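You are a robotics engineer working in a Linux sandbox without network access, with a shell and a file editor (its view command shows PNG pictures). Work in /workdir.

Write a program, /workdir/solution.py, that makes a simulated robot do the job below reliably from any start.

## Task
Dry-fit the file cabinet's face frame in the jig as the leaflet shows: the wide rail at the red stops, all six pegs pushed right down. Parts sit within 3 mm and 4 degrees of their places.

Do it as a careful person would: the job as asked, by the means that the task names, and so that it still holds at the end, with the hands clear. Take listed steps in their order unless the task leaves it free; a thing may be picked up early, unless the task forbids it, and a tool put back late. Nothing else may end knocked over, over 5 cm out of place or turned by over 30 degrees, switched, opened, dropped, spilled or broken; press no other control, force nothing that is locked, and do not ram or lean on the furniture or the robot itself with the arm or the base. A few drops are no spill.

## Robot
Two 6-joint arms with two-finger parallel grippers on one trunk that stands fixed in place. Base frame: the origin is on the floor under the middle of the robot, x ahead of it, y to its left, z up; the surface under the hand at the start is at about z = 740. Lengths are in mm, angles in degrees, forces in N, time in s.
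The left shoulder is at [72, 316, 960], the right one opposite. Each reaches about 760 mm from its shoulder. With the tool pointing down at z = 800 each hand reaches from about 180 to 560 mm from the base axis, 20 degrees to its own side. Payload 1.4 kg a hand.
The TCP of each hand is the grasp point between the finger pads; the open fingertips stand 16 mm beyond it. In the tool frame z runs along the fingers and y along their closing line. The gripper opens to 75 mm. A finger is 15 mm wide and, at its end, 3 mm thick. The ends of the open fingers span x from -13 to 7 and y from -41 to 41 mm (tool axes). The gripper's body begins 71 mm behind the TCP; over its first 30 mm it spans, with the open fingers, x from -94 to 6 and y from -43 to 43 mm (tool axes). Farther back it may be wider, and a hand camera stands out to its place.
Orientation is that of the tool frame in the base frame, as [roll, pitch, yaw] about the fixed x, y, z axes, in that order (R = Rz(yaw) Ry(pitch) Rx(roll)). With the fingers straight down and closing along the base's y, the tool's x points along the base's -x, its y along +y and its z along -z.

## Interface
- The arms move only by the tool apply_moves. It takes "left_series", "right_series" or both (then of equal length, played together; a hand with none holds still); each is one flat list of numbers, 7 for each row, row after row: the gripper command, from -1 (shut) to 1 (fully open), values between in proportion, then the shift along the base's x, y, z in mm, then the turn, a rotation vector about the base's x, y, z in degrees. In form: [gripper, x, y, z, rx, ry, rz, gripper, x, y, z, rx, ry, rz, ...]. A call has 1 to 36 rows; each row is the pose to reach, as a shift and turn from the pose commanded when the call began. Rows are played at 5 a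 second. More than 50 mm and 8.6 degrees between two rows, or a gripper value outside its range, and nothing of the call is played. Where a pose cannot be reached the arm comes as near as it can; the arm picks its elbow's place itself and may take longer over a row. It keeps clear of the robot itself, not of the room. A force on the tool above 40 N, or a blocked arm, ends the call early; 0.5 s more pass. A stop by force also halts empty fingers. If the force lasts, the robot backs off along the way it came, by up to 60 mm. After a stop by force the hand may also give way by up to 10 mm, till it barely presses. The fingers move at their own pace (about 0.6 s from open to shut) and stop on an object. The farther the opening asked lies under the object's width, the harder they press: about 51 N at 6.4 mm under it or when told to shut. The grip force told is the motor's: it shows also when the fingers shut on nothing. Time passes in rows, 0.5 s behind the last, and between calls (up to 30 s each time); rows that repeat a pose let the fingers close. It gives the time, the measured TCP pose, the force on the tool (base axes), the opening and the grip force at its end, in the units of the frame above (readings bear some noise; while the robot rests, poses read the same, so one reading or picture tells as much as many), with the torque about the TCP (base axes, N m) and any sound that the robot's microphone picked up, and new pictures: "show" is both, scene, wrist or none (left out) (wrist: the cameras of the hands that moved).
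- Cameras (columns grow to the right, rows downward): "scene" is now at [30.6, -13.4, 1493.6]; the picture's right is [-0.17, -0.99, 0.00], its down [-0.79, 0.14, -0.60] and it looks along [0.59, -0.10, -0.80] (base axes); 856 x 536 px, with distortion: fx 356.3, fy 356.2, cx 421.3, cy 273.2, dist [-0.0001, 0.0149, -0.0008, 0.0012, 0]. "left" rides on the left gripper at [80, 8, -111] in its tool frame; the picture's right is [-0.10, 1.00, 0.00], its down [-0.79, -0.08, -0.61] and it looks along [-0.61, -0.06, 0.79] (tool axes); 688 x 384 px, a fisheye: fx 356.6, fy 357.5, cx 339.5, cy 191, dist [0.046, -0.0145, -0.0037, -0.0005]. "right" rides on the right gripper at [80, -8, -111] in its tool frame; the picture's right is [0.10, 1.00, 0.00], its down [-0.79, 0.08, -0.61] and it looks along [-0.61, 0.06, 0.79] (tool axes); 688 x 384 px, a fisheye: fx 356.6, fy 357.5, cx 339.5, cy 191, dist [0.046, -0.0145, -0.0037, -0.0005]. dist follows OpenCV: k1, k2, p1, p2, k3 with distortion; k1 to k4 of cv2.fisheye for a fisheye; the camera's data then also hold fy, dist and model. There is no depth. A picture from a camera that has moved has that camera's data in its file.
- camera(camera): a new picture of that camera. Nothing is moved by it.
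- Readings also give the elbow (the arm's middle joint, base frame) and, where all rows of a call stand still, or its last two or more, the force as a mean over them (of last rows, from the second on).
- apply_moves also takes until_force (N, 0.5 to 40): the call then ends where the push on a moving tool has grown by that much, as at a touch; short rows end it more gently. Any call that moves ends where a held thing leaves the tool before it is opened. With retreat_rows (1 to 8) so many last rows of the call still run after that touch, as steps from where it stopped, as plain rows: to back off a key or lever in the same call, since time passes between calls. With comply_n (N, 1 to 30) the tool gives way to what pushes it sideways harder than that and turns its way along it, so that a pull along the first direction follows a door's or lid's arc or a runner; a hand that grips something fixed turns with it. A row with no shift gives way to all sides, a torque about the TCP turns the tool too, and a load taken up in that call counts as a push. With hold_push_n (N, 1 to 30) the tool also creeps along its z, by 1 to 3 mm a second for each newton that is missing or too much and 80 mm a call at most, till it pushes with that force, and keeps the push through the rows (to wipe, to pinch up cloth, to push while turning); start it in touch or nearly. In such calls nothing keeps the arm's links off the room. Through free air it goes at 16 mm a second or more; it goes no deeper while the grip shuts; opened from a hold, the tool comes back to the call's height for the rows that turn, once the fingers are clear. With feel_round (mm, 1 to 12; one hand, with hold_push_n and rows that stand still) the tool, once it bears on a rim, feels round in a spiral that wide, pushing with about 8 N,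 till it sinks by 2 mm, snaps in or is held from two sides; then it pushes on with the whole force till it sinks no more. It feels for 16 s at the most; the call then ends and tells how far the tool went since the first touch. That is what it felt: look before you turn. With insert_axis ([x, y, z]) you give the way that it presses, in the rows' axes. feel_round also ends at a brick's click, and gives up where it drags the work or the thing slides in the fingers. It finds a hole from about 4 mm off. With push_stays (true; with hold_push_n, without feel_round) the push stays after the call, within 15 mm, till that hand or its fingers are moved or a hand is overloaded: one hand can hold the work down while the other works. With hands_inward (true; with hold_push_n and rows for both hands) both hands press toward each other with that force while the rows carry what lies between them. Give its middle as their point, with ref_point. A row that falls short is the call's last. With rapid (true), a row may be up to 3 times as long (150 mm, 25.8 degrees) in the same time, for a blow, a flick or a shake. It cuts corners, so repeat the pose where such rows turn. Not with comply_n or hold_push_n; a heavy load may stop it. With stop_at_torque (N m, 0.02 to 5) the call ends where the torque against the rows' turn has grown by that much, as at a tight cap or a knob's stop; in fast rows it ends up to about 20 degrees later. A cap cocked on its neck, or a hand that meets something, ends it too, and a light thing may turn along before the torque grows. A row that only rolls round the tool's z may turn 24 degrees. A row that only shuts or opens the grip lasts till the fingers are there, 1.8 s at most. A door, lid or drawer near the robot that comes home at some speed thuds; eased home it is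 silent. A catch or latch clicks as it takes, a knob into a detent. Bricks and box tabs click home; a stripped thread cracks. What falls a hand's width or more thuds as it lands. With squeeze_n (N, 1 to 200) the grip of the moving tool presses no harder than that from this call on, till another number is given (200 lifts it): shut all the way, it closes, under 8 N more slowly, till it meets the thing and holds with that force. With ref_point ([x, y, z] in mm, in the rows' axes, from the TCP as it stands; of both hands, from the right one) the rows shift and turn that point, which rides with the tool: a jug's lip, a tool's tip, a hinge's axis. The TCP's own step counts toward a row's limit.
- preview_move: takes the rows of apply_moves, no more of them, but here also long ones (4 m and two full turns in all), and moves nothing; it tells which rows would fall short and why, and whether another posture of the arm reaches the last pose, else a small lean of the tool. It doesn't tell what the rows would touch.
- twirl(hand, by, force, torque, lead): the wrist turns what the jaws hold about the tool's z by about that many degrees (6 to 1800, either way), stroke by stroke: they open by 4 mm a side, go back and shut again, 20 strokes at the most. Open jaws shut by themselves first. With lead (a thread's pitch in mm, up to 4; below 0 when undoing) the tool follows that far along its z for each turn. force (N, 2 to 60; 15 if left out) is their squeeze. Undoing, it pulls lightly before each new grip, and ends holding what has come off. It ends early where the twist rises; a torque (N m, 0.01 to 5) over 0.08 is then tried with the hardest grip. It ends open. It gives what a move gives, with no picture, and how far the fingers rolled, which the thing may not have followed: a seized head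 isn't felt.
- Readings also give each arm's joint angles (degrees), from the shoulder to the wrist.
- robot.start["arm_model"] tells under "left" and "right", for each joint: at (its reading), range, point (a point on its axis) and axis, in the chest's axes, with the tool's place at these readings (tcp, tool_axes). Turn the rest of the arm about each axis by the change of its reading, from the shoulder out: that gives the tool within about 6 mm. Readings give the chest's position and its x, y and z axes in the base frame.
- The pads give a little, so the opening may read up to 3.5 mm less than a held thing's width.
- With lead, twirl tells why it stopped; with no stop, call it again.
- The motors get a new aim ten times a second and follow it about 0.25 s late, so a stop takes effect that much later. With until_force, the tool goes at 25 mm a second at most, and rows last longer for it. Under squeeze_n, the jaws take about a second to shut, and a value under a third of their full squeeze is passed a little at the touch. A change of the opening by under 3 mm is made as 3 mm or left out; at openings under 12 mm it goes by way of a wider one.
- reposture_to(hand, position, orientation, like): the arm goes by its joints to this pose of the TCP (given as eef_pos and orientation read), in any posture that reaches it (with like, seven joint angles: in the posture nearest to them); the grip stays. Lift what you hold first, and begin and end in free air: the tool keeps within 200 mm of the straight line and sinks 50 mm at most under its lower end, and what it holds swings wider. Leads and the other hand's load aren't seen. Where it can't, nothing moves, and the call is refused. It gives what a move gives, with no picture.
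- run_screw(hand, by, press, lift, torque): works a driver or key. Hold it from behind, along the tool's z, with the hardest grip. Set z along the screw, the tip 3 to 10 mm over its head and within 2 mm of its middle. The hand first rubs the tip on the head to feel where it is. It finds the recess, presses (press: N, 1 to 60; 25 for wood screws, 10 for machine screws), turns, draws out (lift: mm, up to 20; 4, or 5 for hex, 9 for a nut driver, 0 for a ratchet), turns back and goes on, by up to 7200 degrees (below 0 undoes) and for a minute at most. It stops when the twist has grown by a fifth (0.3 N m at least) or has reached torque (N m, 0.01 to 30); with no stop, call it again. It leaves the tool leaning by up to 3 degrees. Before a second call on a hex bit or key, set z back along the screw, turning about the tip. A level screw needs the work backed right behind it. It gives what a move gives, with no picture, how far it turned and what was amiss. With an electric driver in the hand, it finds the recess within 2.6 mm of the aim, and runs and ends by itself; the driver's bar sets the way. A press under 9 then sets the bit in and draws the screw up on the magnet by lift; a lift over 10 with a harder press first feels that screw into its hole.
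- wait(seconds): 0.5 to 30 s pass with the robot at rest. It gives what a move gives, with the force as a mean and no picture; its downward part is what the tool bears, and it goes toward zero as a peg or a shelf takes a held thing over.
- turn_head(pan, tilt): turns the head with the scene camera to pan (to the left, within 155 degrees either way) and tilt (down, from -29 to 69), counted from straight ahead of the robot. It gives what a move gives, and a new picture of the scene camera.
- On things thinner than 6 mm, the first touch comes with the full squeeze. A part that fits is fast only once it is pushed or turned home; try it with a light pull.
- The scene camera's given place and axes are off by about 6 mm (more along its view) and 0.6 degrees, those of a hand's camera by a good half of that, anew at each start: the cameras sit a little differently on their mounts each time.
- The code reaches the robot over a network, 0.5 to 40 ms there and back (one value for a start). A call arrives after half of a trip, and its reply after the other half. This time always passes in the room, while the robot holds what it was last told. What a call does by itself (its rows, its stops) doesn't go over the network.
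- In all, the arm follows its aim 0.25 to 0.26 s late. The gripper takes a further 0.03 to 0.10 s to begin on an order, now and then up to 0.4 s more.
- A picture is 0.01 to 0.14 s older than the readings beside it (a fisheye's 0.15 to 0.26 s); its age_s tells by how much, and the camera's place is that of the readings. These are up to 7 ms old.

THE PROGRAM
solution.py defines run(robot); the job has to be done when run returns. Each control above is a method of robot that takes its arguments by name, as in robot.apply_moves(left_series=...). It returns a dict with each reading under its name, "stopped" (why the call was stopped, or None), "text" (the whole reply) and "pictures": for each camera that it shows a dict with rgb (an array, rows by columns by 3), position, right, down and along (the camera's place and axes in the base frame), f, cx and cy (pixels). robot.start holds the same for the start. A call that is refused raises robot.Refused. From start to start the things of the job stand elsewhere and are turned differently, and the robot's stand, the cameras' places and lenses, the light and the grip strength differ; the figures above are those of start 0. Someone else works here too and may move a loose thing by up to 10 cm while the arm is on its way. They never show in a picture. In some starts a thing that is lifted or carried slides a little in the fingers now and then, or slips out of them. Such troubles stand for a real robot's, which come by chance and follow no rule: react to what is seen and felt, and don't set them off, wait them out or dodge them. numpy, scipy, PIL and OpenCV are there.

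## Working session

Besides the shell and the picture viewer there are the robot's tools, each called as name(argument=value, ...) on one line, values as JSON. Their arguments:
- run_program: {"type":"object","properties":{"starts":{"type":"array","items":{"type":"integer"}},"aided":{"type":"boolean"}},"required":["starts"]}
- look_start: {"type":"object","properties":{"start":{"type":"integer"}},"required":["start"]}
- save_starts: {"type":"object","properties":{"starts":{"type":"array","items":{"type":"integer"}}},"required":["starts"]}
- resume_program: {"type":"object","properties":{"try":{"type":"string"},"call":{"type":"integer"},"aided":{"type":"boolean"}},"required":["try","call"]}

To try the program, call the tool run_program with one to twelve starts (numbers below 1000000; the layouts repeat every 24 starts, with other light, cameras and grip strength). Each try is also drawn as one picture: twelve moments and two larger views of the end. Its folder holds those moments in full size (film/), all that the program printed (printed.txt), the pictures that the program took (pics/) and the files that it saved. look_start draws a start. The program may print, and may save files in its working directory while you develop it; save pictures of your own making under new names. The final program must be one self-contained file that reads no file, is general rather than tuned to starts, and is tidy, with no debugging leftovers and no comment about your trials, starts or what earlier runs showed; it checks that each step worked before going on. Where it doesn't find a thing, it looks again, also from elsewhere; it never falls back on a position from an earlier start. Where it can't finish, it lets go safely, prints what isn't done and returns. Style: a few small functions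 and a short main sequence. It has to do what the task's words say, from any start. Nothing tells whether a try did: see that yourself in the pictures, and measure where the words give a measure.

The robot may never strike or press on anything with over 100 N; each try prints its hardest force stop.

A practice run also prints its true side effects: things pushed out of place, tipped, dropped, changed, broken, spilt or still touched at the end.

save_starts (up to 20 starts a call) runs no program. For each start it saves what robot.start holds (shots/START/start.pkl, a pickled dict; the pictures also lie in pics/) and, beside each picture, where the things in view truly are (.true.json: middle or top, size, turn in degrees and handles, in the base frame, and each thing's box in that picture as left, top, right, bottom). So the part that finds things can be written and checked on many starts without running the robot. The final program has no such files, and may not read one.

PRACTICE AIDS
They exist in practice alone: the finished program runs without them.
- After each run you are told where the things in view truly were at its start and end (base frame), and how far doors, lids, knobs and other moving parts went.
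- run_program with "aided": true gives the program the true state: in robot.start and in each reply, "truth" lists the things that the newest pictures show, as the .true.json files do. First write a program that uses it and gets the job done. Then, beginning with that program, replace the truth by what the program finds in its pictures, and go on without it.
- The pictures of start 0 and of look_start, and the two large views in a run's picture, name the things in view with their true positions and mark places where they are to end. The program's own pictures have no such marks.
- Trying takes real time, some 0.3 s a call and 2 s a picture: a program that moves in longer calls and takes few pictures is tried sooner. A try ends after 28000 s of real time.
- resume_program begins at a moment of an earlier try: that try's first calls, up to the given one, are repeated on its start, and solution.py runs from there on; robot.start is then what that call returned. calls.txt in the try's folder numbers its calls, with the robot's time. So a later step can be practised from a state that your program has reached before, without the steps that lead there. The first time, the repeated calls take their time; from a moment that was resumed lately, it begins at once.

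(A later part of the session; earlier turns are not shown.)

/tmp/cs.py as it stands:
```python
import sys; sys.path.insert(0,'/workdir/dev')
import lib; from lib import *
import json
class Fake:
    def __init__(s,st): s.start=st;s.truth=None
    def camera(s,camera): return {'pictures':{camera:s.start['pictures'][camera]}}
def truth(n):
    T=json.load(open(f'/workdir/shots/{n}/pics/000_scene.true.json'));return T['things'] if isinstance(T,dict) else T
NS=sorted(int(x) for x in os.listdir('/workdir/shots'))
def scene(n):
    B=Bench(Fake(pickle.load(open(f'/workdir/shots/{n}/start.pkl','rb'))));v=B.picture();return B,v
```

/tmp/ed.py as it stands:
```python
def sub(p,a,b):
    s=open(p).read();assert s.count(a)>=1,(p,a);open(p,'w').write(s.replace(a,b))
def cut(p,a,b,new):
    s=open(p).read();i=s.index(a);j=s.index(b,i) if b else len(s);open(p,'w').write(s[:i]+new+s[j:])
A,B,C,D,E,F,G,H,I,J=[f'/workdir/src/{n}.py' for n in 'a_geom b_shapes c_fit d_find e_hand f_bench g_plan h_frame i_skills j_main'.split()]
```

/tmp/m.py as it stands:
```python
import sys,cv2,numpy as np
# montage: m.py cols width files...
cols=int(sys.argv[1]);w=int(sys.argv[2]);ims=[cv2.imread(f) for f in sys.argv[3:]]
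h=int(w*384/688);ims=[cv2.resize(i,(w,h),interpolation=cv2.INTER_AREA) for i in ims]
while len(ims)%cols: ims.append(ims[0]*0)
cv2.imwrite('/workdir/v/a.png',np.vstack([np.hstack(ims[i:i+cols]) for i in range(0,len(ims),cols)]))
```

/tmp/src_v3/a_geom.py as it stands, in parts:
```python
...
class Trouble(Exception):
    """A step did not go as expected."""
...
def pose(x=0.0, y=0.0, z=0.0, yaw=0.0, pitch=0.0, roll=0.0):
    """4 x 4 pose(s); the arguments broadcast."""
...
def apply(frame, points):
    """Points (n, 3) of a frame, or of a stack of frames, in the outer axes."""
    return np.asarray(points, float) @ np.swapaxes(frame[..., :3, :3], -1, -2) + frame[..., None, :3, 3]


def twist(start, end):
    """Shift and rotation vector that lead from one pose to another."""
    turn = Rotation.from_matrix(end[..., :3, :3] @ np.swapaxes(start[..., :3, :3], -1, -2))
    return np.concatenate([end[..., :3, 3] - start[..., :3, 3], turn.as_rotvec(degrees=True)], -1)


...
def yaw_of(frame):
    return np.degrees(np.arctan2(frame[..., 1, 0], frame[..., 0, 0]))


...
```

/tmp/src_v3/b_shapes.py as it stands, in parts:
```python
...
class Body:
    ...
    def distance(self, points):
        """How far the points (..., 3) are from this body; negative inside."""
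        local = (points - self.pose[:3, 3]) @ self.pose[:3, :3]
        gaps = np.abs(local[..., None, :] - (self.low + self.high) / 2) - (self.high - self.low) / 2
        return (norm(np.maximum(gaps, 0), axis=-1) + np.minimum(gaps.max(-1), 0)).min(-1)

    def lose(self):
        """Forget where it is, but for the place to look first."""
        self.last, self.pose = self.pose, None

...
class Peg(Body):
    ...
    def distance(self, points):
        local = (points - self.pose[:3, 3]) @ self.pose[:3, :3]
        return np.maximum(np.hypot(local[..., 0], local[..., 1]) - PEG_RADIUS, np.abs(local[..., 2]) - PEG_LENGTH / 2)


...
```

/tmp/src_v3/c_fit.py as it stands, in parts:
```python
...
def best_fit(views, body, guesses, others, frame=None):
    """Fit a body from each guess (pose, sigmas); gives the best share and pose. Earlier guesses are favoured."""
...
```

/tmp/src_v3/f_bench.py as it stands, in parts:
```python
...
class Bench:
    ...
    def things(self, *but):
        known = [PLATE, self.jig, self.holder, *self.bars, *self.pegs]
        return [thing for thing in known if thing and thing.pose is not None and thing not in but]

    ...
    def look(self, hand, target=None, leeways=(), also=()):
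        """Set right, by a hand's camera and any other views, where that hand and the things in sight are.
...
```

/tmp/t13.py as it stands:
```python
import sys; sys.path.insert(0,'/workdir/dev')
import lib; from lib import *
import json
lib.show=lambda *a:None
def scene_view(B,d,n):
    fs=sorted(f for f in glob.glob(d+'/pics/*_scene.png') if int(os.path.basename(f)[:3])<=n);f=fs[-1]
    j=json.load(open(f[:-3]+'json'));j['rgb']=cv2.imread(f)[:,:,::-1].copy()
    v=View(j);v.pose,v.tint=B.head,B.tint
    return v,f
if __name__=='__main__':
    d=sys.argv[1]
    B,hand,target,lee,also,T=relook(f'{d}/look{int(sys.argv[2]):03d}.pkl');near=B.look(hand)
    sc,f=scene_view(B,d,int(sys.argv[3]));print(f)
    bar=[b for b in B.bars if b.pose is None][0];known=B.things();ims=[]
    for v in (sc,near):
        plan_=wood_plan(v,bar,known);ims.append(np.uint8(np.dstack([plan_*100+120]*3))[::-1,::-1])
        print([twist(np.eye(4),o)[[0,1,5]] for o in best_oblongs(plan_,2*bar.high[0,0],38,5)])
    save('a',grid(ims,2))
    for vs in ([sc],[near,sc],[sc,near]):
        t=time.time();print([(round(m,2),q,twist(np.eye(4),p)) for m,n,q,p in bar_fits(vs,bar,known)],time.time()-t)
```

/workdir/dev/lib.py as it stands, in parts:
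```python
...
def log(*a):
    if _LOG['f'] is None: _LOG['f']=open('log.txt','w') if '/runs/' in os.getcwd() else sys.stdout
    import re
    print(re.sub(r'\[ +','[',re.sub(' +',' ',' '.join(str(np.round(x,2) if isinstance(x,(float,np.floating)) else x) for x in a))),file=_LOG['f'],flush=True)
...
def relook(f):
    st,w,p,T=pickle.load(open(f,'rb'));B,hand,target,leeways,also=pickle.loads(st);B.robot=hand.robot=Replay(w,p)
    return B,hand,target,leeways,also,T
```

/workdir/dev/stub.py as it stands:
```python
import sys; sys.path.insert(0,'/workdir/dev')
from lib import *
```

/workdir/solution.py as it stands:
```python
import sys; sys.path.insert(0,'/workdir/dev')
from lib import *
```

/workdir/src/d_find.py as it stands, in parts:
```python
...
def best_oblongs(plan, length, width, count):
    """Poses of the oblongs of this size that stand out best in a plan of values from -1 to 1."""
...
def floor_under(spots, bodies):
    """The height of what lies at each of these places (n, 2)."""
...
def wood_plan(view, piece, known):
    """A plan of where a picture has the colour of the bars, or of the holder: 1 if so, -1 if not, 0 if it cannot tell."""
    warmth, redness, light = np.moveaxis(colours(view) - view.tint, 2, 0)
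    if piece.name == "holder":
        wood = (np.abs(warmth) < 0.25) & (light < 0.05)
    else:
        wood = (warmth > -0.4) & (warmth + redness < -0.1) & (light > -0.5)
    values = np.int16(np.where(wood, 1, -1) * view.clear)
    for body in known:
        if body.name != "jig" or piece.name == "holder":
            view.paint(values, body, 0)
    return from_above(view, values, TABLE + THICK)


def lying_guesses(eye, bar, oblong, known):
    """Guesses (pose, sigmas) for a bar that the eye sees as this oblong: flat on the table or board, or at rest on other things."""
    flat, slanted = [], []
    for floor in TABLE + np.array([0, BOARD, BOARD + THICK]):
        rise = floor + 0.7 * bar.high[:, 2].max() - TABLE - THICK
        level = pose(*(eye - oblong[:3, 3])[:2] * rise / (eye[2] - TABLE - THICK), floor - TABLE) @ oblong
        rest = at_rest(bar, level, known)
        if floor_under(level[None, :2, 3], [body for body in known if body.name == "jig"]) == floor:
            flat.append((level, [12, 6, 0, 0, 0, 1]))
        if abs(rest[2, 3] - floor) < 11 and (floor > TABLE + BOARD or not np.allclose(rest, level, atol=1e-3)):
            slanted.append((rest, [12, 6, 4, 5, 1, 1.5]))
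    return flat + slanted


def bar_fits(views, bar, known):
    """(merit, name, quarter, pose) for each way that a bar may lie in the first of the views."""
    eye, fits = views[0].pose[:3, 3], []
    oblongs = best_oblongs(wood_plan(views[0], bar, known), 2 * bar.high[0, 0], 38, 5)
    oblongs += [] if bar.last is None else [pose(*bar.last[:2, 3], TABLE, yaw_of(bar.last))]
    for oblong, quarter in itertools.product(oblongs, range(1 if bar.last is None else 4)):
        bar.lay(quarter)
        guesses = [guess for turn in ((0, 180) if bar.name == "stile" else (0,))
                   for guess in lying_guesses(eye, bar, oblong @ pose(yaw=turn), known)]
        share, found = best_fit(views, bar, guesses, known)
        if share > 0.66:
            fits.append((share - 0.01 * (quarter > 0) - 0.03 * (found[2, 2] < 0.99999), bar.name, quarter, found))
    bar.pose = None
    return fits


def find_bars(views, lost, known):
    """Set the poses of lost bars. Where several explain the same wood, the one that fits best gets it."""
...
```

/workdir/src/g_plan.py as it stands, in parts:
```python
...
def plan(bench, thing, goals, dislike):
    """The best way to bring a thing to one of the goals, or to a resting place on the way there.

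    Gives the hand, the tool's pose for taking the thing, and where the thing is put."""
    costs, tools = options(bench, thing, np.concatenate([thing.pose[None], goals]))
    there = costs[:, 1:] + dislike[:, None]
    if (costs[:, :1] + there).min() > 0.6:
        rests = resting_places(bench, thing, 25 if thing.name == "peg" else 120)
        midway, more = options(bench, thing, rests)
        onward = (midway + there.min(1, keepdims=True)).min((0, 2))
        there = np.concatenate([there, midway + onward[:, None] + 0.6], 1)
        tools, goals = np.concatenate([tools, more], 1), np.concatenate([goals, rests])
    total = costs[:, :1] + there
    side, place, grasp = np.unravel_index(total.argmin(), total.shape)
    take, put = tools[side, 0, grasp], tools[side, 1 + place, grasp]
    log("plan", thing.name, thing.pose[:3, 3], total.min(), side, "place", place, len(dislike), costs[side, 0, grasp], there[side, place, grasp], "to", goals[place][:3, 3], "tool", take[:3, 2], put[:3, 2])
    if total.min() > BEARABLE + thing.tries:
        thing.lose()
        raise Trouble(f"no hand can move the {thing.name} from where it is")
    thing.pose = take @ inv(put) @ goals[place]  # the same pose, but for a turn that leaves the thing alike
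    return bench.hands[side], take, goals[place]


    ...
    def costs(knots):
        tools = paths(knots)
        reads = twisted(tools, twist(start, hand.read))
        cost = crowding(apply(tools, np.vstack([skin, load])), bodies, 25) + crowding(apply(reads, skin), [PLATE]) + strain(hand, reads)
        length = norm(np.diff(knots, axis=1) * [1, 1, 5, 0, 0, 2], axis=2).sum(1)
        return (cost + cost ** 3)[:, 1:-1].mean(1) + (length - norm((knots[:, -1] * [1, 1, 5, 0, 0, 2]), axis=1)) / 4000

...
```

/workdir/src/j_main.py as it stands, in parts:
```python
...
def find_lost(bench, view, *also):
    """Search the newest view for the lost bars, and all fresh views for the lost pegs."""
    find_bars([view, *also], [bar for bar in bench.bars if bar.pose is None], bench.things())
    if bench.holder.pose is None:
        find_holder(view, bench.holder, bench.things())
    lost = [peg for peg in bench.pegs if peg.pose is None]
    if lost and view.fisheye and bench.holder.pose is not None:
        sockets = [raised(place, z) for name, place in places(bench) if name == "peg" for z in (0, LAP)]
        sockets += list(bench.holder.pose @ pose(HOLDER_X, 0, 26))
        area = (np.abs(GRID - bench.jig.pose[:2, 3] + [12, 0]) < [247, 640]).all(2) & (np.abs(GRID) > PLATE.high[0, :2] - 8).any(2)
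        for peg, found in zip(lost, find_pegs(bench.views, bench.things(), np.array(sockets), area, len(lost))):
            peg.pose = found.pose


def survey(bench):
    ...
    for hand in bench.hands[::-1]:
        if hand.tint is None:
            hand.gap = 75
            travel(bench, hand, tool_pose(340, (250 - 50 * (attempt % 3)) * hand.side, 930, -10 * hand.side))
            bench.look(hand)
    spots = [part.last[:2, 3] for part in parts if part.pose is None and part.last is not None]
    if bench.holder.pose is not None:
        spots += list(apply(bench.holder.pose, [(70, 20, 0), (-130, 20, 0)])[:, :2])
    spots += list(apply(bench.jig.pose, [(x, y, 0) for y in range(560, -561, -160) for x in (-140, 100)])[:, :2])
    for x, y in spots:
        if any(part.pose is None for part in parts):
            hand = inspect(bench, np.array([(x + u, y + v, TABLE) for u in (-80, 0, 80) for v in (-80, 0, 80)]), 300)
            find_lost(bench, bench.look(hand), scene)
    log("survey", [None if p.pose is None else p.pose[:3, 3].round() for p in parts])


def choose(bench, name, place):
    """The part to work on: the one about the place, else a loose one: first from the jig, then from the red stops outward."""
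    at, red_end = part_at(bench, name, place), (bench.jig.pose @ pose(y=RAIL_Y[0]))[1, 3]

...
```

```bash
cd /workdir; export OMP_NUM_THREADS=1; cat > /tmp/e1.py <<'E'
exec(open('/tmp/ed.py').read())
sub(D,'''        if floor_under(level[None, :2, 3], [body for body in known if body.name == "jig"]) == floor:''',
'''        if abs(floor_under(level[None, :2, 3], [body for body in known if body.name == "jig"]) - floor) < 1:''')
sub(D,'''wood = (warmth > -0.4) & (warmth + redness < -0.1) & (light > -0.5)''','''wood = (warmth > np.where(view.rgb[..., 0] > 250, -0.5, -0.4)) & (warmth + redness < -0.1) & (light > -0.5)''')
sub(D,'''        if share > 0.66:
            fits.append(''','''        if share > 0.66 and all(body.distance(apply(found, bar.samples[:, :3])).min() > -6 for body in known):
            fits.append(''')
sub(J,'''    """Search the newest view for the lost bars, and all fresh views for the lost pegs."""
    find_bars([view, *also], [bar for bar in bench.bars if bar.pose is None], bench.things())
''','''    """Search the newest view for the lost bars (every other time only from near by), and all fresh views for the lost pegs."""
    lost = [bar for bar in bench.bars if bar.pose is None and (view.fisheye or bar.tries % 2 == 0)]
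    find_bars([view, *also], lost, bench.things())
''')
sub(J,'''    log("survey", [None if p.pose is None else p.pose[:3, 3].round() for p in parts])
''','''    log("survey", [None if p.pose is None else p.pose[:3, 3].round() for p in parts])
    for bar in bench.bars:
        bar.tries += bar.pose is None
        if bar.pose is None and bar.tries % 4:
            raise Trouble(f"a {bar.name} is not in sight")
''')
sub(J,'''    spots += list(apply(bench.jig.pose, [(x, y, 0) for y in range(560, -561, -160) for x in (-140, 100)])[:, :2])
    for x, y in spots:''','''    spots += list(apply(bench.jig.pose, [(x, y, 0) for y in range(560, -561, -160) for x in (-140, 100)])[:, :2])
    for x, y in spots + np.random.default_rng(attempt).normal(size=(len(spots), 2)) * min(4 * attempt, 30):''')
sub(G,'''    total = costs[:, :1] + there
    side, place, grasp = np.unravel_index(total.argmin(), total.shape)''','''    total = costs[:, :1] + there
    variety = 0.2 * max(thing.tries - 3, 0) * np.random.default_rng(thing.tries).random(costs[:, :1].shape)
    side, place, grasp = np.unravel_index((total + variety).argmin(), total.shape)''')
E
python /tmp/e1.py; python /tmp/t13.py runs/028_start20 8 57; ls runs/028_start16 | grep look | head -30; /tmp/lq runs/028_start16/log.txt | grep -n -E "find_bar|TROUBLE|TRUTH" | head -40
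```

```text
 anchors 0.91 339.37 
look left [0.36 -1.13 0.9 0.55 -2.05 -0.52] jig 0.89/245 stile 0.95/49 narrow 0.95/27 narrow 0.91/18
runs/028_start20/pics/057_scene.png
[array([569.57,  65.1 ,  83.77]), array([ 588.26, -791.6 ,  -10.74]), array([ 446.87, -805.24,   11.12])]
[array([571.14,  66.  ,  82.36]), array([923.13, 212.29,  24.35])]
[(np.float64(0.99), 0, array([562.29,  63.1 , 752.5 ,  -0.  ,  -0.  , -96.28])), (np.float64(0.8), 2, array([562.44,  63.16, 752.5 ,  -0.  ,  -0.  , -96.27])), (np.float64(0.99), 0, array([562.22,  63.1 , 752.5 ,  -0.  ,  -0.  , -96.28])), (np.float64(0.8), 2, array([562.32,  63.16, 752.5 ,  -0.  ,  -0.  , -96.27]))] 4.803705215454102
[(np.float64(0.97), 0, array([561.99,  62.99, 752.5 ,  -0.  ,  -0.  , -96.27])), (np.float64(0.76), 2, array([562.15,  63.04, 752.5 ,  -0.  ,  -0.  , -96.22])), (np.float64(0.97), 0, array([561.97,  62.99, 752.5 ,  -0.  ,  -0.  , -96.26])), (np.float64(0.76), 2, array([562.11,  63.04, 752.5 ,  -0.  ,  -0.  , -96.21]))] 9.603119134902954
[(np.float64(0.96), 0, array([562.02,  62.98, 752.5 ,  -0.  ,  -0.  , -96.26])), (np.float64(0.75), 2, array([562.19,  63.03, 752.5 ,  -0.  ,  -0.  , -96.2 ])), (np.float64(0.97), 0, array([561.98,  62.99, 752.5 ,  -0.  ,  -0.  , -96.26])), (np.float64(0.76), 2, array([562.12,  63.04, 752.5 ,  -0.  ,  -0.  , -96.21]))] 7.966326475143433
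look002.pkl
look003.pkl
look004.pkl
look005.pkl
look006.pkl
look007.pkl
look008.pkl
look009.pkl
look011.pkl
look012.pkl
look013.pkl
look014.pkl
look015.pkl
look017.pkl
look018.pkl
look020.pkl
look021.pkl
look023.pkl
look024.pkl
look026.pkl
look027.pkl
look029.pkl
look031.pkl
look033.pkl
look034.pkl
look036.pkl
look037.pkl
look039.pkl
look041.pkl
look043.pkl
2:find_bar stile 0.97 0 [545.68 -402.93 740. 0. 0. 2.04] rivals [('stil', 0, 0.97), ('narr', 0, 0.7)]
3:find_bar stile 0.89 0 [670.35 228.25 740. 0. 0. 178.59] rivals [('stil', 0, 0.89)]
4:find_bar narrow rail 0.87 0 [502.03 -589.01 740. 0. 0. -1.53] rivals [('narr', 0, 0.87)]
5:find_bar wide rail 0.81 0 [445.49 331.32 740. 0. 0. -4.68] rivals [('wide', 0, 0.81)]
6:find_bar narrow rail 0.81 0 [442.94 -502.39 740. 0. 0. -4.51] rivals [('narr', 0, 0.81)]
20:TRUTH [440.0, -99.0, 762.0] 168.0 0 [752.0, 771.0] est [441.12 -97.44 762. ] 167.79 jig [481.59 -76.52]
36:TRUTH [301.0, -80.0, 762.0] -90.0 0 [752.0, 771.0] est [300.59 -76.56 762. ] -89.99 jig [481.59 -76.52]
39:TRUTH [301.0, -80.0, 762.0] -90.0 0 [752.0, 771.0] est [300.58 -76.75 761.46] -90.05 jig [481.59 -76.52]
48:TRUTH [500.0, -227.0, 762.0] 98.0 0 [752.0, 771.0] est [500.18 -224.6 762. ] 98.16 jig [481.59 -76.52]
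57:TRUTH [661.0, -80.0, 765.0] -90.0 13 [752.0, 779.0] est [646.3 -76.5 777.23] -89.99 jig [481.59 -76.52]
60:TRUTH [661.0, -80.0, 765.0] -90.0 13 [752.0, 779.0] est [660.54 -76.07 765.17] -89.69 jig [481.59 -76.52]
67:TRUTH [663.0, -80.0, 762.0] -90.0 0 [752.0, 771.0] est [663.24 -76.06 761.28] -89.95 jig [481.59 -76.52]
76:TRUTH [479.0, -78.0, 796.0] -89.0 90 [771.0, 821.0] est [481.6 -80.38 804.75] -179.99 jig [481.59 -76.52]
77:find_bar wide rail 0.85 3 [472.83 -80.07 771.54 -5.59 -0.04 0.44] rivals [('wide', 1, 0.83), ('wide', 3, 0.85), ('wide', 1, 0.73), p22
88:TRUTH [476.0, -102.0, 776.0] -91.0 2 [761.0, 791.0] est [481.6 -80.03 791.69] 0.01 jig [481.59 -76.52]
89:find_bar wide rail 1.0 0 [482.97 -100.96 752.5 0. 0. -0.82] rivals [('wide', 0, 1.0), ('wide', 2, 0.71), ('wide', 0, 1.0), ('wide' p25
100:TRUTH [459.0, 21.0, 777.0] -92.0 2 [761.0, 792.0] est [481.58 0.23 804.75] 0.01 jig [481.59 -76.52]
101:find_bar wide rail 0.91 0 [465.23 24.02 752.5 0. 0. -1.91] rivals [('wide', 0, 0.91), ('wide', 2, 0.73), ('wide', 0, 0.91), ('wide p28
108:TROUBLE the wide rail is not where it was call 254
109:find_bar wide rail 0.91 0 [465.2 24.17 752.5 0. 0. 178.22] rivals [('wide', 0, 0.91), ('wide', 2, 0.73), ('wide', 0, 0.91), ('wide p30
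115:TROUBLE the wide rail is not where it was call 264
116:find_bar wide rail 0.91 0 [465.23 24.03 752.5 0. 0. -1.8 ] rivals [('wide', 0, 0.91), ('wide', 2, 0.73), ('wide', 0, 0.91), ('wide p32
126:TRUTH [455.0, 61.0, 796.0] -89.0 90 [771.0, 821.0] est [481.57 59.97 804.75] -179.99 jig [481.59 -76.52]
127:find_bar wide rail 0.94 1 [450.27 66.2 772.69 0.05 5.01 -178.95] rivals [('wide', 1, 0.74), ('wide', 3, 0.85), ('wide', 1, 0.94)] p35
138:TRUTH [480.0, 64.0, 781.0] 90.0 180 [771.0, 790.0] est [481.57 41.93 791.69] -179.99 jig [481.59 -76.52]
139:find_bar wide rail 0.89 2 [487.05 68.85 752.5 0. 0. -0.14] rivals [('wide', 0, 0.87), ('wide', 2, 0.89), ('wide', 0, 0.88), ('wide p38
146:TROUBLE the wide rail is not where it was call 330
147:find_bar wide rail 0.89 2 [486.86 68.81 752.5 0. 0. 0.07] rivals [('wide', 0, 0.83), ('wide', 2, 0.85), ('wide', 0, 0.84), ('wide' p40
153:TROUBLE the wide rail is not where it was call 339
154:find_bar wide rail 0.89 2 [486.86 68.81 752.5 0. 0. 0.12] rivals [('wide', 0, 0.83), ('wide', 2, 0.86), ('wide', 0, 0.88), ('wide' p42
160:TROUBLE the wide rail is not where it was call 349
161:find_bar wide rail 0.89 2 [486.85 68.84 752.5 0. 0. 0.13] rivals [('wide', 0, 0.88), ('wide', 1, 0.63), ('wide', 2, 0.87), ('wide' p44
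167:TROUBLE the wide rail is not where it was call 358
168:find_bar wide rail 0.89 2 [486.86 68.84 752.5 0. 0. 0.14] rivals [('wide', 0, 0.88), ('wide', 1, 0.69), ('wide', 2, 0.89), ('wide' p46
174:TROUBLE the wide rail is not where it was call 368
175:find_bar wide rail 0.89 2 [486.85 68.83 752.5 0. 0. 0.13] rivals [('wide', 0, 0.84), ('wide', 1, 0.65), ('wide', 2, 0.89), ('wide' p48
181:TROUBLE the wide rail is not where it was call 377
182:find_bar wide rail 0.89 2 [486.82 68.85 752.5 0. 0. 0.14] rivals [('wide', 0, 0.88), ('wide', 1, 0.64), ('wide', 2, 0.85), ('wide' p50
188:TROUBLE the wide rail is not where it was call 387
189:find_bar wide rail 0.89 2 [486.83 68.84 752.5 0. 0. 0.14] rivals [('wide', 0, 0.88), ('wide', 1, 0.64), ('wide', 2, 0.89), ('wide' p52
```

```bash
cd /workdir; export OMP_NUM_THREADS=1; sed -i 's/if bar.pose is None and bar.tries % 4:/if bar.pose is None and bar.tries < 6:/' src/j_main.py; cat > /tmp/t14.py <<'E'
exec(open('/tmp/t13.py').read().split("if __name__")[0])
d='runs/028_start16'
for lk,n in ((29,250),(39,326)):
  B,hand,target,lee,also,T=relook(f'{d}/look{lk:03d}.pkl');print([(t['centre'],t['yaw'],t['tilt']) for t in T if 'wide' in t['name']])
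  target.lose();near=B.look(hand)
  sc,f=scene_view(B,d,n-6);print(f)
  known=B.things()
  for vs in ([sc],[near,sc]):
    t=time.time();print(*[(round(float(m),2),q,twist(np.eye(4),p)) for m,n,q,p in bar_fits(vs,target,known)],time.time()-t,sep='\n')
E
python /tmp/t14.py; ls runs/028_start16/pics | grep scene | tr '\n' ' '
```

```text
[([459.0, 21.0, 777.0], -92.0, 2)]
 anchors 0.93 165.13 
look left [-1.5 3.75 -0.82 -0.89 0.33 -2.14] jig 0.98/80 stile 0.87/70 narrow 0.79/8 narrow 0.94/7
runs/028_start16/pics/243_scene.png
(0.71, 2, array([479.28, -99.64, 769.28,  -3.95,   0.51,  -0.7 ]))
(0.71, 2, array([478.91, -99.03, 769.93,  -2.61,   0.56,  -0.63]))
2.9240570068359375
1.5367465019226074
[([480.0, 64.0, 781.0], 90.0, 180)]
 anchors 0.78 192.11 
look left [-1.19 3.94 -0.94 -0.97 0.14 -2.19] jig 0.62/76 holder 0.10/4 stile 0.90/112
runs/028_start16/pics/310_scene.png
(0.82, 1, array([495.3 ,  81.07, 771.74,   5.5 ,  -0.11,  -1.77]))
(0.89, 3, array([495.97,  81.33, 771.76,   5.66,  -0.08,  -1.79]))
(0.72, 1, array([456.55,  80.72, 772.15,   2.95,   0.07,  -1.6 ]))
(0.7, 3, array([456.52,  80.55, 771.86,   3.26,   0.07,  -1.84]))
2.095689058303833
1.5811858177185059
000_scene.json 000_scene.png 005_scene.json 005_scene.png 006_scene.json 006_scene.png 024_scene.json 024_scene.png 039_scene.json 039_scene.png 052_scene.json 052_scene.png 058_scene.json 058_scene.png 073_scene.json 073_scene.png 090_scene.json 090_scene.png 094_scene.json 094_scene.png 095_scene.json 095_scene.png 099_scene.json 099_scene.png 114_scene.json 114_scene.png 127_scene.json 127_scene.png 131_scene.json 131_scene.png 144_scene.json 144_scene.png 156_scene.json 156_scene.png 160_scene.json 160_scene.png 161_scene.json 161_scene.png 185_scene.json 185_scene.png 186_scene.json 186_scene.png 191_scene.json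 191_scene.png 204_scene.json 204_scene.png 216_scene.json 216_scene.png 219_scene.json 219_scene.png 221_scene.json 221_scene.png 232_scene.json 232_scene.png 243_scene.json 243_scene.png 246_scene.json 246_scene.png 248_scene.json 248_scene.png 261_scene.json 261_scene.png 272_scene.json 272_scene.png 275_scene.json 275_scene.png 278_scene.json 278_scene.png 285_scene.json 285_scene.png 288_scene.json 288_scene.png 295_scene.json 295_scene.png 298_scene.json 298_scene.png 310_scene.json 310_scene.png 321_scene.json 321_scene.png 324_scene.json 324_scene.png 326_scene.json 326_scene.png 338_scene.json 338_scene.png 349_scene.json 349_scene.png 351_scene.json 351_scene.png 354_scene.json 354_scene.png 361_scene.json 361_scene.png 363_scene.json 363_scene.png 370_scene.json 370_scene.png 373_scene.json 373_scene.png 380_scene.json 380_scene.png 382_scene.json 382_scene.png 389_scene.json 389_scene.png 392_scene.json 392_scene.png 399_scene.json 399_scene.png 401_scene.json 401_scene.png 408_scene.json 408_scene.png 411_scene.json 411_scene.png 418_scene.json 418_scene.png 421_scene.json 421_scene.png 428_scene.json 428_scene.png 430_scene.json 430_scene.png 437_scene.json 437_scene.png 439_scene.json 439_scene.png 446_scene.json 446_scene.png 448_scene.json 448_scene.png 455_scene.json 455_scene.png 457_scene.json 457_scene.png 463_scene.json 463_scene.png 465_scene.json 465_scene.png 472_scene.json 472_scene.png 475_scene.json 475_scene.png 482_scene.json 482_scene.png 484_scene.json 484_scene.png 491_scene.json 491_scene.png 493_scene.json 493_scene.png 500_scene.json 500_scene.png 503_scene.json 503_scene.png 
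```

```bash
cd /workdir; export OMP_NUM_THREADS=1; sed -i 's/((29,250),(39,326))/((29,252),(39,330))/' /tmp/t14.py; python /tmp/t14.py; python /tmp/m.py 2 850 runs/028_start16/o028_0.jpg runs/028_start16/o029_0.jpg runs/028_start16/o038_0.jpg runs/028_start16/o039_0.jpg
```

```text
[([459.0, 21.0, 777.0], -92.0, 2)]
 anchors 0.93 165.13 
look left [-1.5 3.75 -0.82 -0.89 0.33 -2.14] jig 0.98/80 stile 0.87/70 narrow 0.79/8 narrow 0.94/7
runs/028_start16/pics/246_scene.png
(0.8, 0, array([479.65, -99.69, 766.82,  -2.3 ,  -1.36,  -0.88]))
(0.71, 2, array([478.77, -99.43, 770.1 ,  -3.42,   0.65,  -0.82]))
1.9372060298919678
1.471813440322876
[([480.0, 64.0, 781.0], 90.0, 180)]
 anchors 0.78 192.11 
look left [-1.19 3.94 -0.94 -0.97 0.14 -2.19] jig 0.62/76 holder 0.10/4 stile 0.90/112
runs/028_start16/pics/324_scene.png
(0.74, 1, array([474.21,  67.  , 771.61,   3.59,  -0.01,   0.96]))
(0.85, 3, array([474.47,  67.29, 771.64,   3.91,   0.  ,   0.95]))
(0.66, 0, array([468.57,  81.2 , 768.48,   0.11,   1.06,   1.3 ]))
(0.81, 1, array([455.42,  66.8 , 771.62,   3.67,  -0.06,   0.97]))
(0.94, 3, array([456.57,  66.86, 771.68,   3.77,  -0.04,   0.97]))
1.9695310592651367
(0.67, 0, array([471.4 ,  67.72, 769.67,   0.64,   1.47,   0.3 ]))
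(0.65, 2, array([477.24,  67.58, 770.93,   0.59,  -0.25,   0.16]))
1.6341776847839355
```

View /workdir/v/a.png

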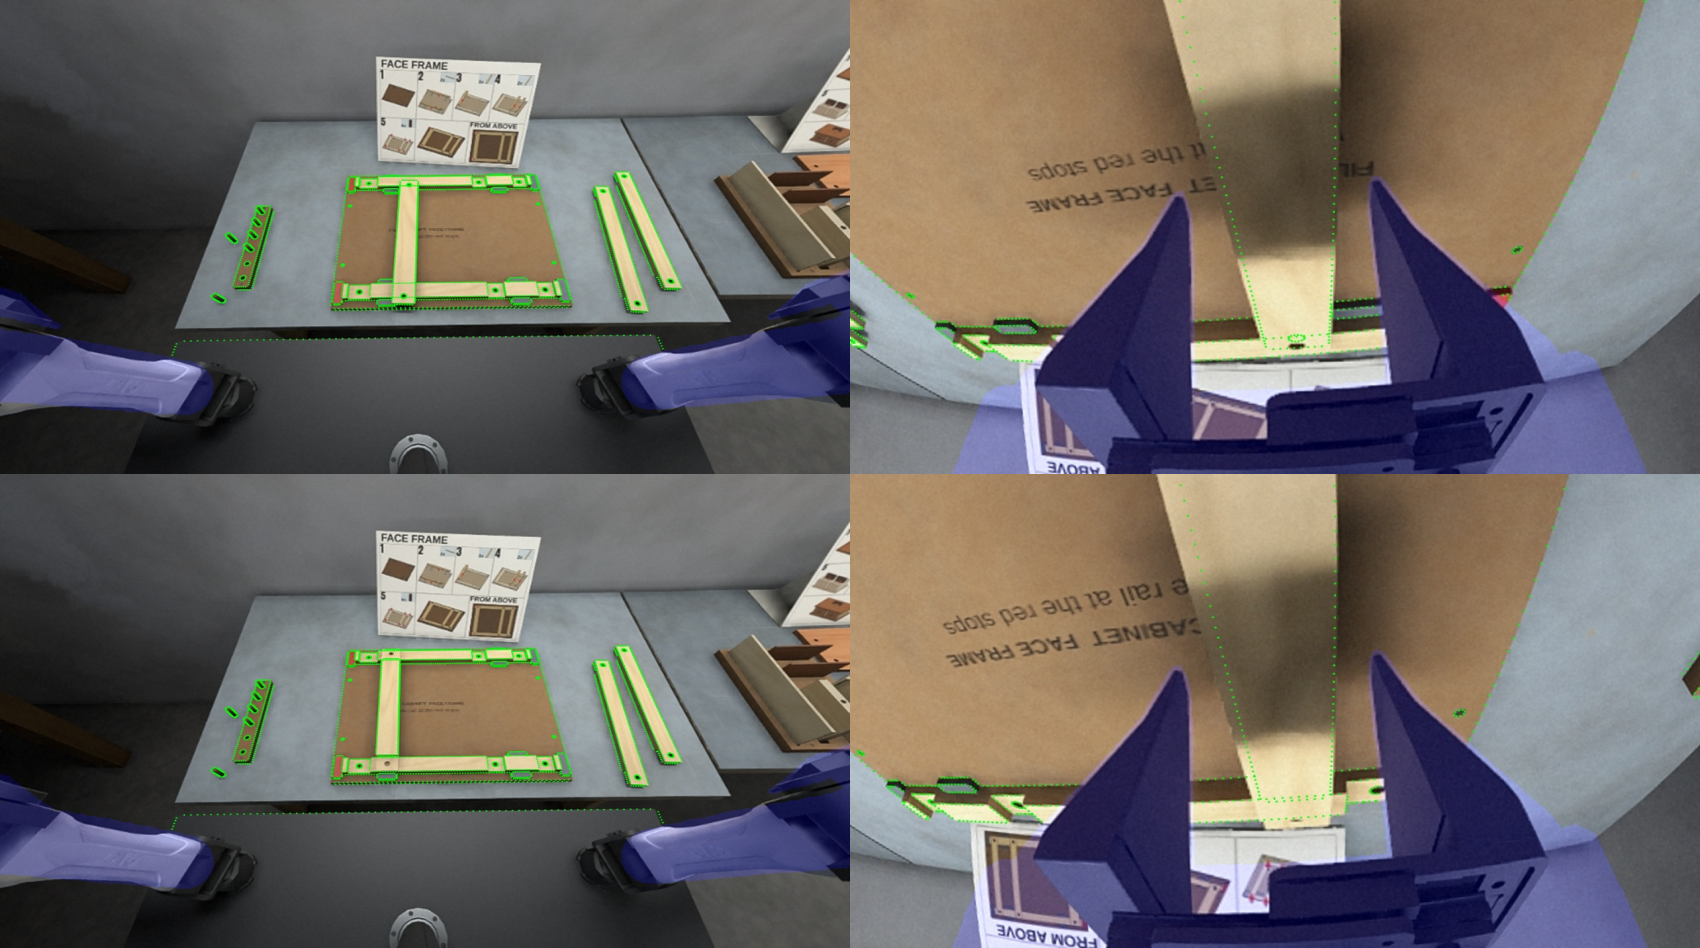

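```bash
cd /workdir; export OMP_NUM_THREADS=1; sed -i 's/n-6/n-4/; s/(\[sc\],\[near,sc\])/([sc],[sc,near])/' /tmp/t14.py; python /tmp/t14.py
```

```text
[([459.0, 21.0, 777.0], -92.0, 2)]
 anchors 0.93 165.13 
look left [-1.5 3.75 -0.82 -0.89 0.33 -2.14] jig 0.98/80 stile 0.87/70 narrow 0.79/8 narrow 0.94/7
runs/028_start16/pics/248_scene.png
0.9914584159851074
1.5073468685150146
[([480.0, 64.0, 781.0], 90.0, 180)]
 anchors 0.78 192.11 
look left [-1.19 3.94 -0.94 -0.97 0.14 -2.19] jig 0.62/76 holder 0.10/4 stile 0.90/112
runs/028_start16/pics/326_scene.png
(0.66, 1, array([456.73,  65.97, 771.57,   3.67,  -0.05,   0.62]))
(0.72, 3, array([457.85,  66.1 , 771.59,   3.73,  -0.03,   0.68]))
0.9552998542785645
1.5318663120269775
```

```bash
cd /workdir; export OMP_NUM_THREADS=1; cat > /tmp/t15.py <<'E'
exec(open('/tmp/t13.py').read().split("if __name__")[0])
d='runs/028_start16'
for lk,n in ((29,248),(39,326)):
  B,hand,bar,lee,also,T=relook(f'{d}/look{lk:03d}.pkl');print([(t['centre'],t['yaw'],t['tilt']) for t in T if 'wide' in t['name']])
  bar.lose()
  sc,f=scene_view(B,d,n);print(f)
  known=B.things()
  obs=best_oblongs(wood_plan(sc,bar,known),2*bar.high[0,0],38,5);print([twist(np.eye(4),o)[[0,1,5]] for o in obs])
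  for ob in obs[:1]+[pose(*bar.last[:2, 3], TABLE, yaw_of(bar.last))]:
   for q in (0,2):
    bar.lay(q)
    for g in lying_guesses(sc.pose[:3,3],bar,ob,known):
      s,p=best_fit([sc],bar,[g],known)
      print(q,twist(np.eye(4),g[0]),round(s,2),twist(np.eye(4),bar.pose),min(body.distance(apply(bar.pose, bar.samples[:, :3])).min() for body in known))
E
python /tmp/t15.py
```

```text
[([459.0, 21.0, 777.0], -92.0, 2)]
runs/028_start16/pics/248_scene.png
[]
0 [461.07  23.79 752.5    0.     0.   178.09] 0.28 [453.19  20.12 752.5    0.     0.   178.17] -9.499999999999996
0 [449.44  23.14 767.67   2.52  -0.04 178.08] 0.36 [446.03  25.32 767.35   2.88   1.91 178.1 ] -1.483881822168435
2 [461.07  23.79 752.5    0.     0.   178.09] 0.36 [481.07  24.39 752.5    0.     0.   178.23] -9.499999999999996
2 [449.44  23.14 771.5    0.    -0.   178.09] 0.27 [472.06  22.65 772.24   0.65   1.21 178.21] -0.9695396895816728
[([480.0, 64.0, 781.0], 90.0, 180)]
runs/028_start16/pics/326_scene.png
[]
0 [482.68  68.19 752.5    0.     0.    -0.14] 0.55 [481.66  79.14 752.5    0.     0.    -0.35] -9.499999999999988
0 [470.49  66.37 767.35   0.     1.53  -0.14] 0.47 [468.66  73.61 768.03  -0.81   1.11  -0.88] -0.8388144681461185
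2 [482.68  68.19 752.5    0.     0.    -0.14] 0.55 [480.28  79.51 752.5    0.     0.    -0.41] -9.499999999999988
2 [470.49  66.37 771.5   -0.     0.    -0.14] 0.44 [472.    74.55 771.79  -0.94   0.    -0.84] -0.14031928245653802
```

```bash
cd /workdir; python /tmp/m.py 4 430 runs/028_start16/pics/{243,246,248,261,272,275,278,285,321,324,326,338,349,351,354,361}_scene.png; sed -n '240,280p' runs/028_start16/calls.txt | cut -c1-70 | grep -n camera
```

```text
7:246 405.7 s camera
10:249 414.9 s camera
13:252 429.8 s camera
15:254 430.8 s camera
20:259 442.7 s camera
23:262 456.6 s camera
25:264 457.7 s camera
30:269 469.6 s camera
33:272 484.6 s camera
35:274 485.7 s camera
```

View /workdir/v/a.png

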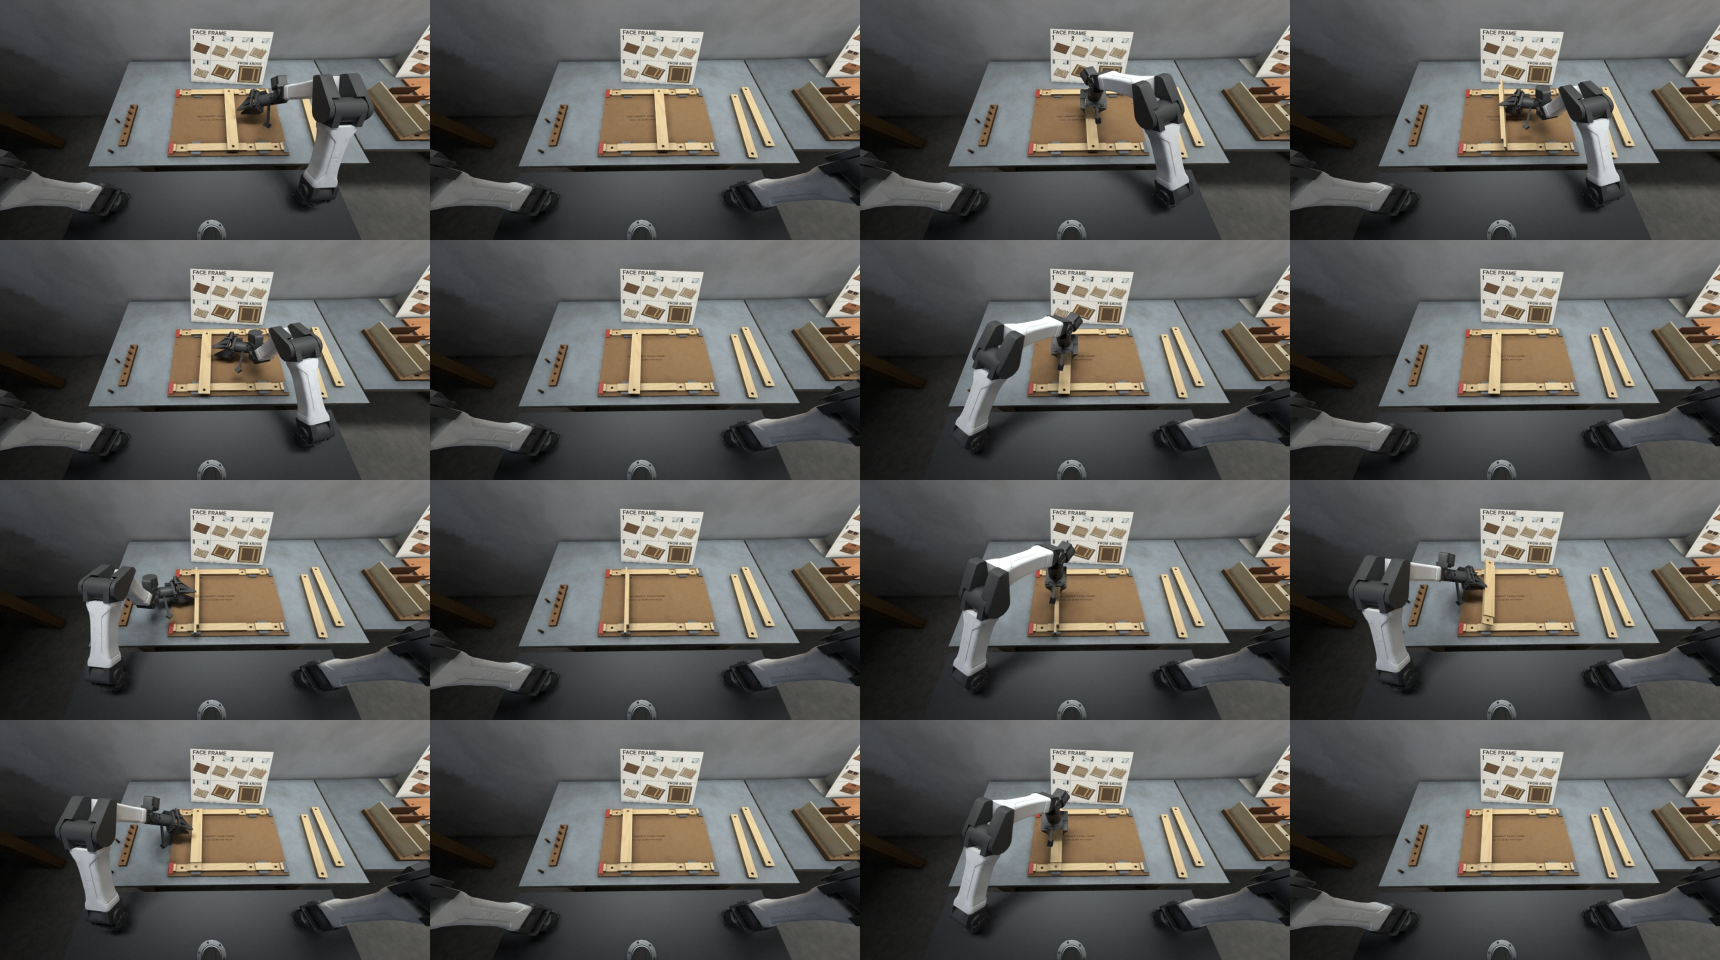

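```bash
cd /workdir; export OMP_NUM_THREADS=1; sed -i 's/((29,248),(39,326))/((29,275),(39,351))/' /tmp/t15.py; python /tmp/t15.py; sed -i 's/n-4/n/; s/((29,252),(39,330))/((29,275),(39,351))/' /tmp/t14.py; python /tmp/t14.py
```

```text
[([459.0, 21.0, 777.0], -92.0, 2)]
runs/028_start16/pics/275_scene.png
[array([466.35,  36.08,  -0.42]), array([465.77,  17.74,  -3.28])]
0 [462.18  35.73 752.5    0.     0.    -0.42] 0.91 [465.25  24.37 752.5    0.     0.    -1.63] -9.499999999999996
0 [450.52  34.77 767.67   0.01   1.62  -0.42] 0.9 [457.25  24.51 767.21   1.9    1.8   -1.69] -1.8286664088260594
2 [462.18  35.73 752.5    0.     0.    -0.42] 0.74 [468.46  24.34 752.5    0.     0.    -1.56] -9.499999999999996
2 [450.52  34.77 771.5   -0.     0.    -0.42] 0.69 [461.66  24.34 770.89   2.37   0.27  -1.72] -2.6880499524959376
0 [461.07  23.79 752.5    0.     0.   178.09] 0.91 [465.23  24.14 752.5    0.     0.   178.22] -9.499999999999996
0 [449.44  23.14 767.67   2.52  -0.04 178.08] 0.91 [457.2   24.   767.3    2.84  -0.87 178.23] -1.283011156343953
2 [461.07  23.79 752.5    0.     0.   178.09] 0.74 [468.46  24.07 752.5    0.     0.   178.21] -9.499999999999996
2 [449.44  23.14 771.5    0.    -0.   178.09] 0.72 [461.64  23.8  771.05   0.4   -1.35 178.19] -1.746245889633208
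[([480.0, 64.0, 781.0], 90.0, 180)]
runs/028_start16/pics/351_scene.png
[array([505.18,  78.74,  -1.12]), array([505.31,  60.69,   0.03])]
0 [500.65  77.99 752.5    0.     0.    -1.12] 0.87 [482.82  68.77 752.5    0.     0.     0.04] -9.499999999999988
0 [487.98  75.91 767.34   0.18  -1.51  -1.12] 0.8 [480.42  68.08 766.64   2.4   -1.81   0.06] -2.571878731837863
2 [500.65  77.99 752.5    0.     0.    -1.12] 0.9 [487.05  68.85 752.5    0.     0.    -0.14] -9.499999999999988
2 [487.98  75.91 771.5   -0.     0.    -1.12] 0.91 [479.87  67.69 770.26   2.05  -0.2    0.11] -2.8284905253624615
0 [482.68  68.19 752.5    0.     0.    -0.14] 0.88 [482.68  68.63 752.5    0.     0.     0.18] -9.499999999999988
0 [470.49  66.37 767.35   0.     1.53  -0.14] 0.88 [475.32  67.79 768.42   1.97   0.96   0.19] -1.0655456571878617
2 [482.68  68.19 752.5    0.     0.    -0.14] 0.9 [486.84  68.77 752.5    0.     0.     0.06] -9.499999999999988
2 [470.49  66.37 771.5   -0.     0.    -0.14] 0.91 [479.06  67.39 771.55   1.52  -0.05   0.14] -0.7716436573265568
[([459.0, 21.0, 777.0], -92.0, 2)]
 anchors 0.93 165.13 
look left [-1.5 3.75 -0.82 -0.89 0.33 -2.14] jig 0.98/80 stile 0.87/70 narrow 0.79/8 narrow 0.94/7
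runs/028_start16/pics/275_scene.png
1.8672680854797363
(0.89, 0, array([457.61,  24.  , 767.25,   0.41,   1.56,  -1.73]))
(0.65, 2, array([465.7 ,  23.53, 768.71,   0.18,   0.08,  -1.89]))
(0.89, 0, array([457.6 ,  24.02, 767.27,   2.43,  -0.76, 178.25]))
(0.63, 2, array([465.69,  23.55, 768.72,   0.13,  -0.39, 178.11]))
2.953433036804199
[([480.0, 64.0, 781.0], 90.0, 180)]
 anchors 0.78 192.11 
look left [-1.19 3.94 -0.94 -0.97 0.14 -2.19] jig 0.62/76 holder 0.10/4 stile 0.90/112
runs/028_start16/pics/351_scene.png
(0.63, 1, array([473.95,  52.36, 771.36,   3.11,  -0.  ,   0.13]))
(0.63, 1, array([456.87,  52.53, 771.13,   3.34,  -0.02,   0.14]))
2.854175567626953
(0.79, 0, array([476.36,  67.6 , 770.36,   0.79,  -0.24,   0.14]))
(0.84, 2, array([479.53,  67.61, 770.62,   0.76,  -0.08,   0.13]))
(0.79, 0, array([476.43,  67.51, 770.28,   0.51,  -0.27,   0.16]))
(0.84, 2, array([479.58,  67.53, 770.55,   0.49,  -0.09,   0.14]))
(0.79, 0, array([474.41,  67.75, 769.83,   1.08,   1.18,   0.23]))
(0.84, 2, array([479.47,  67.58, 770.63,   0.64,  -0.08,   0.14]))
4.418188571929932
```

```bash
cd /workdir; export OMP_NUM_THREADS=1; cat > /tmp/e1.py <<'E'
exec(open('/tmp/ed.py').read())
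cut(D,'''    for oblong, quarter in itertools.product(oblongs, range(1 if''','''    bar.pose = None
    return fits''','''    turns, quarters = (0, 180) if bar.name == "stile" else (0,), range(1 if bar.last is None else 4)
    for oblong, turn, quarter in itertools.product(oblongs, turns, quarters):
        bar.lay(quarter)
        for guess in lying_guesses(eye, bar, oblong @ pose(yaw=turn), known):
            share, found = best_fit(views, bar, [guess], known)
            if share > 0.66 and all(body.distance(apply(found, bar.samples[:, :3])).min() > -6 for body in known):
                fits.append((share - 0.01 * (quarter > 0) - 0.03 * (found[2, 2] < 0.99999), bar.name, quarter, found))
''')
E
python /tmp/e1.py; python /tmp/t14.py; cat /tmp/t2.py
```

```text
[([459.0, 21.0, 777.0], -92.0, 2)]
 anchors 0.93 165.13 
look left [-1.5 3.75 -0.82 -0.89 0.33 -2.14] jig 0.98/80 stile 0.87/70 narrow 0.79/8 narrow 0.94/7
runs/028_start16/pics/275_scene.png
(0.88, 0, array([457.17,  23.95, 767.35,   0.42,   1.83,  -1.74]))
(0.68, 2, array([461.65,  23.75, 771.3 ,   0.73,   0.2 ,  -1.8 ]))
(0.88, 0, array([457.2 ,  24.  , 767.3 ,   2.84,  -0.87, 178.23]))
(0.68, 2, array([461.64,  23.8 , 771.05,   0.4 ,  -1.35, 178.19]))
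1.9610214233398438
(0.89, 0, array([457.61,  24.  , 767.25,   0.41,   1.56,  -1.73]))
(0.65, 2, array([465.7 ,  23.53, 768.71,   0.18,   0.08,  -1.89]))
(0.89, 0, array([457.6 ,  24.02, 767.27,   2.43,  -0.76, 178.25]))
(0.63, 2, array([465.69,  23.55, 768.72,   0.13,  -0.39, 178.11]))
3.2190332412719727
[([480.0, 64.0, 781.0], 90.0, 180)]
 anchors 0.78 192.11 
look left [-1.19 3.94 -0.94 -0.97 0.14 -2.19] jig 0.62/76 holder 0.10/4 stile 0.90/112
runs/028_start16/pics/351_scene.png
(0.77, 0, array([480.42,  68.08, 766.64,   2.4 ,  -1.81,   0.06]))
(0.87, 2, array([479.87,  67.69, 770.26,   2.05,  -0.2 ,   0.11]))
(0.78, 0, array([480.05,  67.66, 767.26,   1.35,  -1.75,   0.08]))
(0.63, 1, array([473.95,  52.36, 771.36,   3.11,  -0.  ,   0.13]))
(0.87, 2, array([479.45,  67.22, 771.  ,   0.92,  -0.12,   0.15]))
(0.85, 0, array([475.32,  67.79, 768.42,   1.97,   0.96,   0.19]))
(0.63, 1, array([456.87,  52.53, 771.13,   3.34,  -0.02,   0.14]))
(0.87, 2, array([479.06,  67.39, 771.55,   1.52,  -0.05,   0.14]))
3.2871432304382324
(0.79, 0, array([476.36,  67.6 , 770.36,   0.79,  -0.24,   0.14]))
(0.84, 2, array([479.53,  67.61, 770.62,   0.76,  -0.08,   0.13]))
(0.79, 0, array([476.43,  67.51, 770.28,   0.51,  -0.27,   0.16]))
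(0.84, 2, array([479.58,  67.53, 770.55,   0.49,  -0.09,   0.14]))
(0.79, 0, array([474.41,  67.75, 769.83,   1.08,   1.18,   0.23]))
(0.84, 2, array([479.47,  67.58, 770.63,   0.64,  -0.08,   0.14]))
4.677676677703857
exec(open('/tmp/cs.py').read())
L=[];lib.log=lambda *a:L.append(a)
os.environ['OMP_NUM_THREADS']='1'
k,m=int(sys.argv[1]),int(sys.argv[2]);ns=[int(a) for a in sys.argv[3:]] or NS[k::m]
for n in ns:
    try: B,v=scene(n)
    except Trouble as e: continue
    J,H=tworld(n);T=[b for b in tbodies(truth(n)) if b.name!='peg'];shift=B.jig.pose@inv(J.pose)
    for b in T+[H]: b.pose=shift@b.pose
    L.clear();t=time.time();find_lost(B,v);t=time.time()-t;out=[]
    for b in T+[H]:
        vis=v.sees(apply(b.pose,[(x,0,21) for x in np.linspace(-1,1,20)*b.high[0,0]]),[PLATE]).mean()
        c=[x for x in B.things() if x.name==b.name and norm(x.pose[:3,3]-b.pose[:3,3])<7 and x.quarter==0 and (b.name!='stile' or x.pose[:3,0]@b.pose[:3,0]>0)]
        if not c and vis>.6: out.append(f'MISS {b.name} vis {vis:.1f}')
    for x in B.things(PLATE,B.jig):
        if not [b for b in T+[H] if x.name==b.name and norm(x.pose[:3,3]-b.pose[:3,3])<7 and x.quarter==0 and (b.name!='stile' or x.pose[:3,0]@b.pose[:3,0]>0)]: out.append(f'FALSE {x.name} q{x.quarter} {x.pose[:3,3].round()} d={min(norm(x.pose[:3,3]-b.pose[:3,3]) for b in T+[H]):.0f} vis={v.sees(apply(x.pose,[(u,0,41) for u in np.linspace(-1,1,20)*x.high[0,0]]),[PLATE]).mean():.1f}')
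    mg=[a[2]-max([r[2] for r in a[6] if (r[0],r[1])!=(a[1][:4],a[3])],default=0) for a in L if a[0]=='find_bar']
    print(n,f'{t:.0f}s',f'min merit {min(a[2] for a in L if a[0]=="find_bar"):.2f} margin {min(mg):.2f}',*out,flush=True)
    if len(sys.argv)>3:
        for a in L: print(*a)
```

```bash
cd /workdir; rm -rf /tmp/src_v4; cp -r src /tmp/src_v4; cp dev/stub.py solution.py; df -h /workdir | tail -1; du -sh runs
```

```text
/dev/vda        252G  5.6G   76G   7% /
3.7G	runs
```

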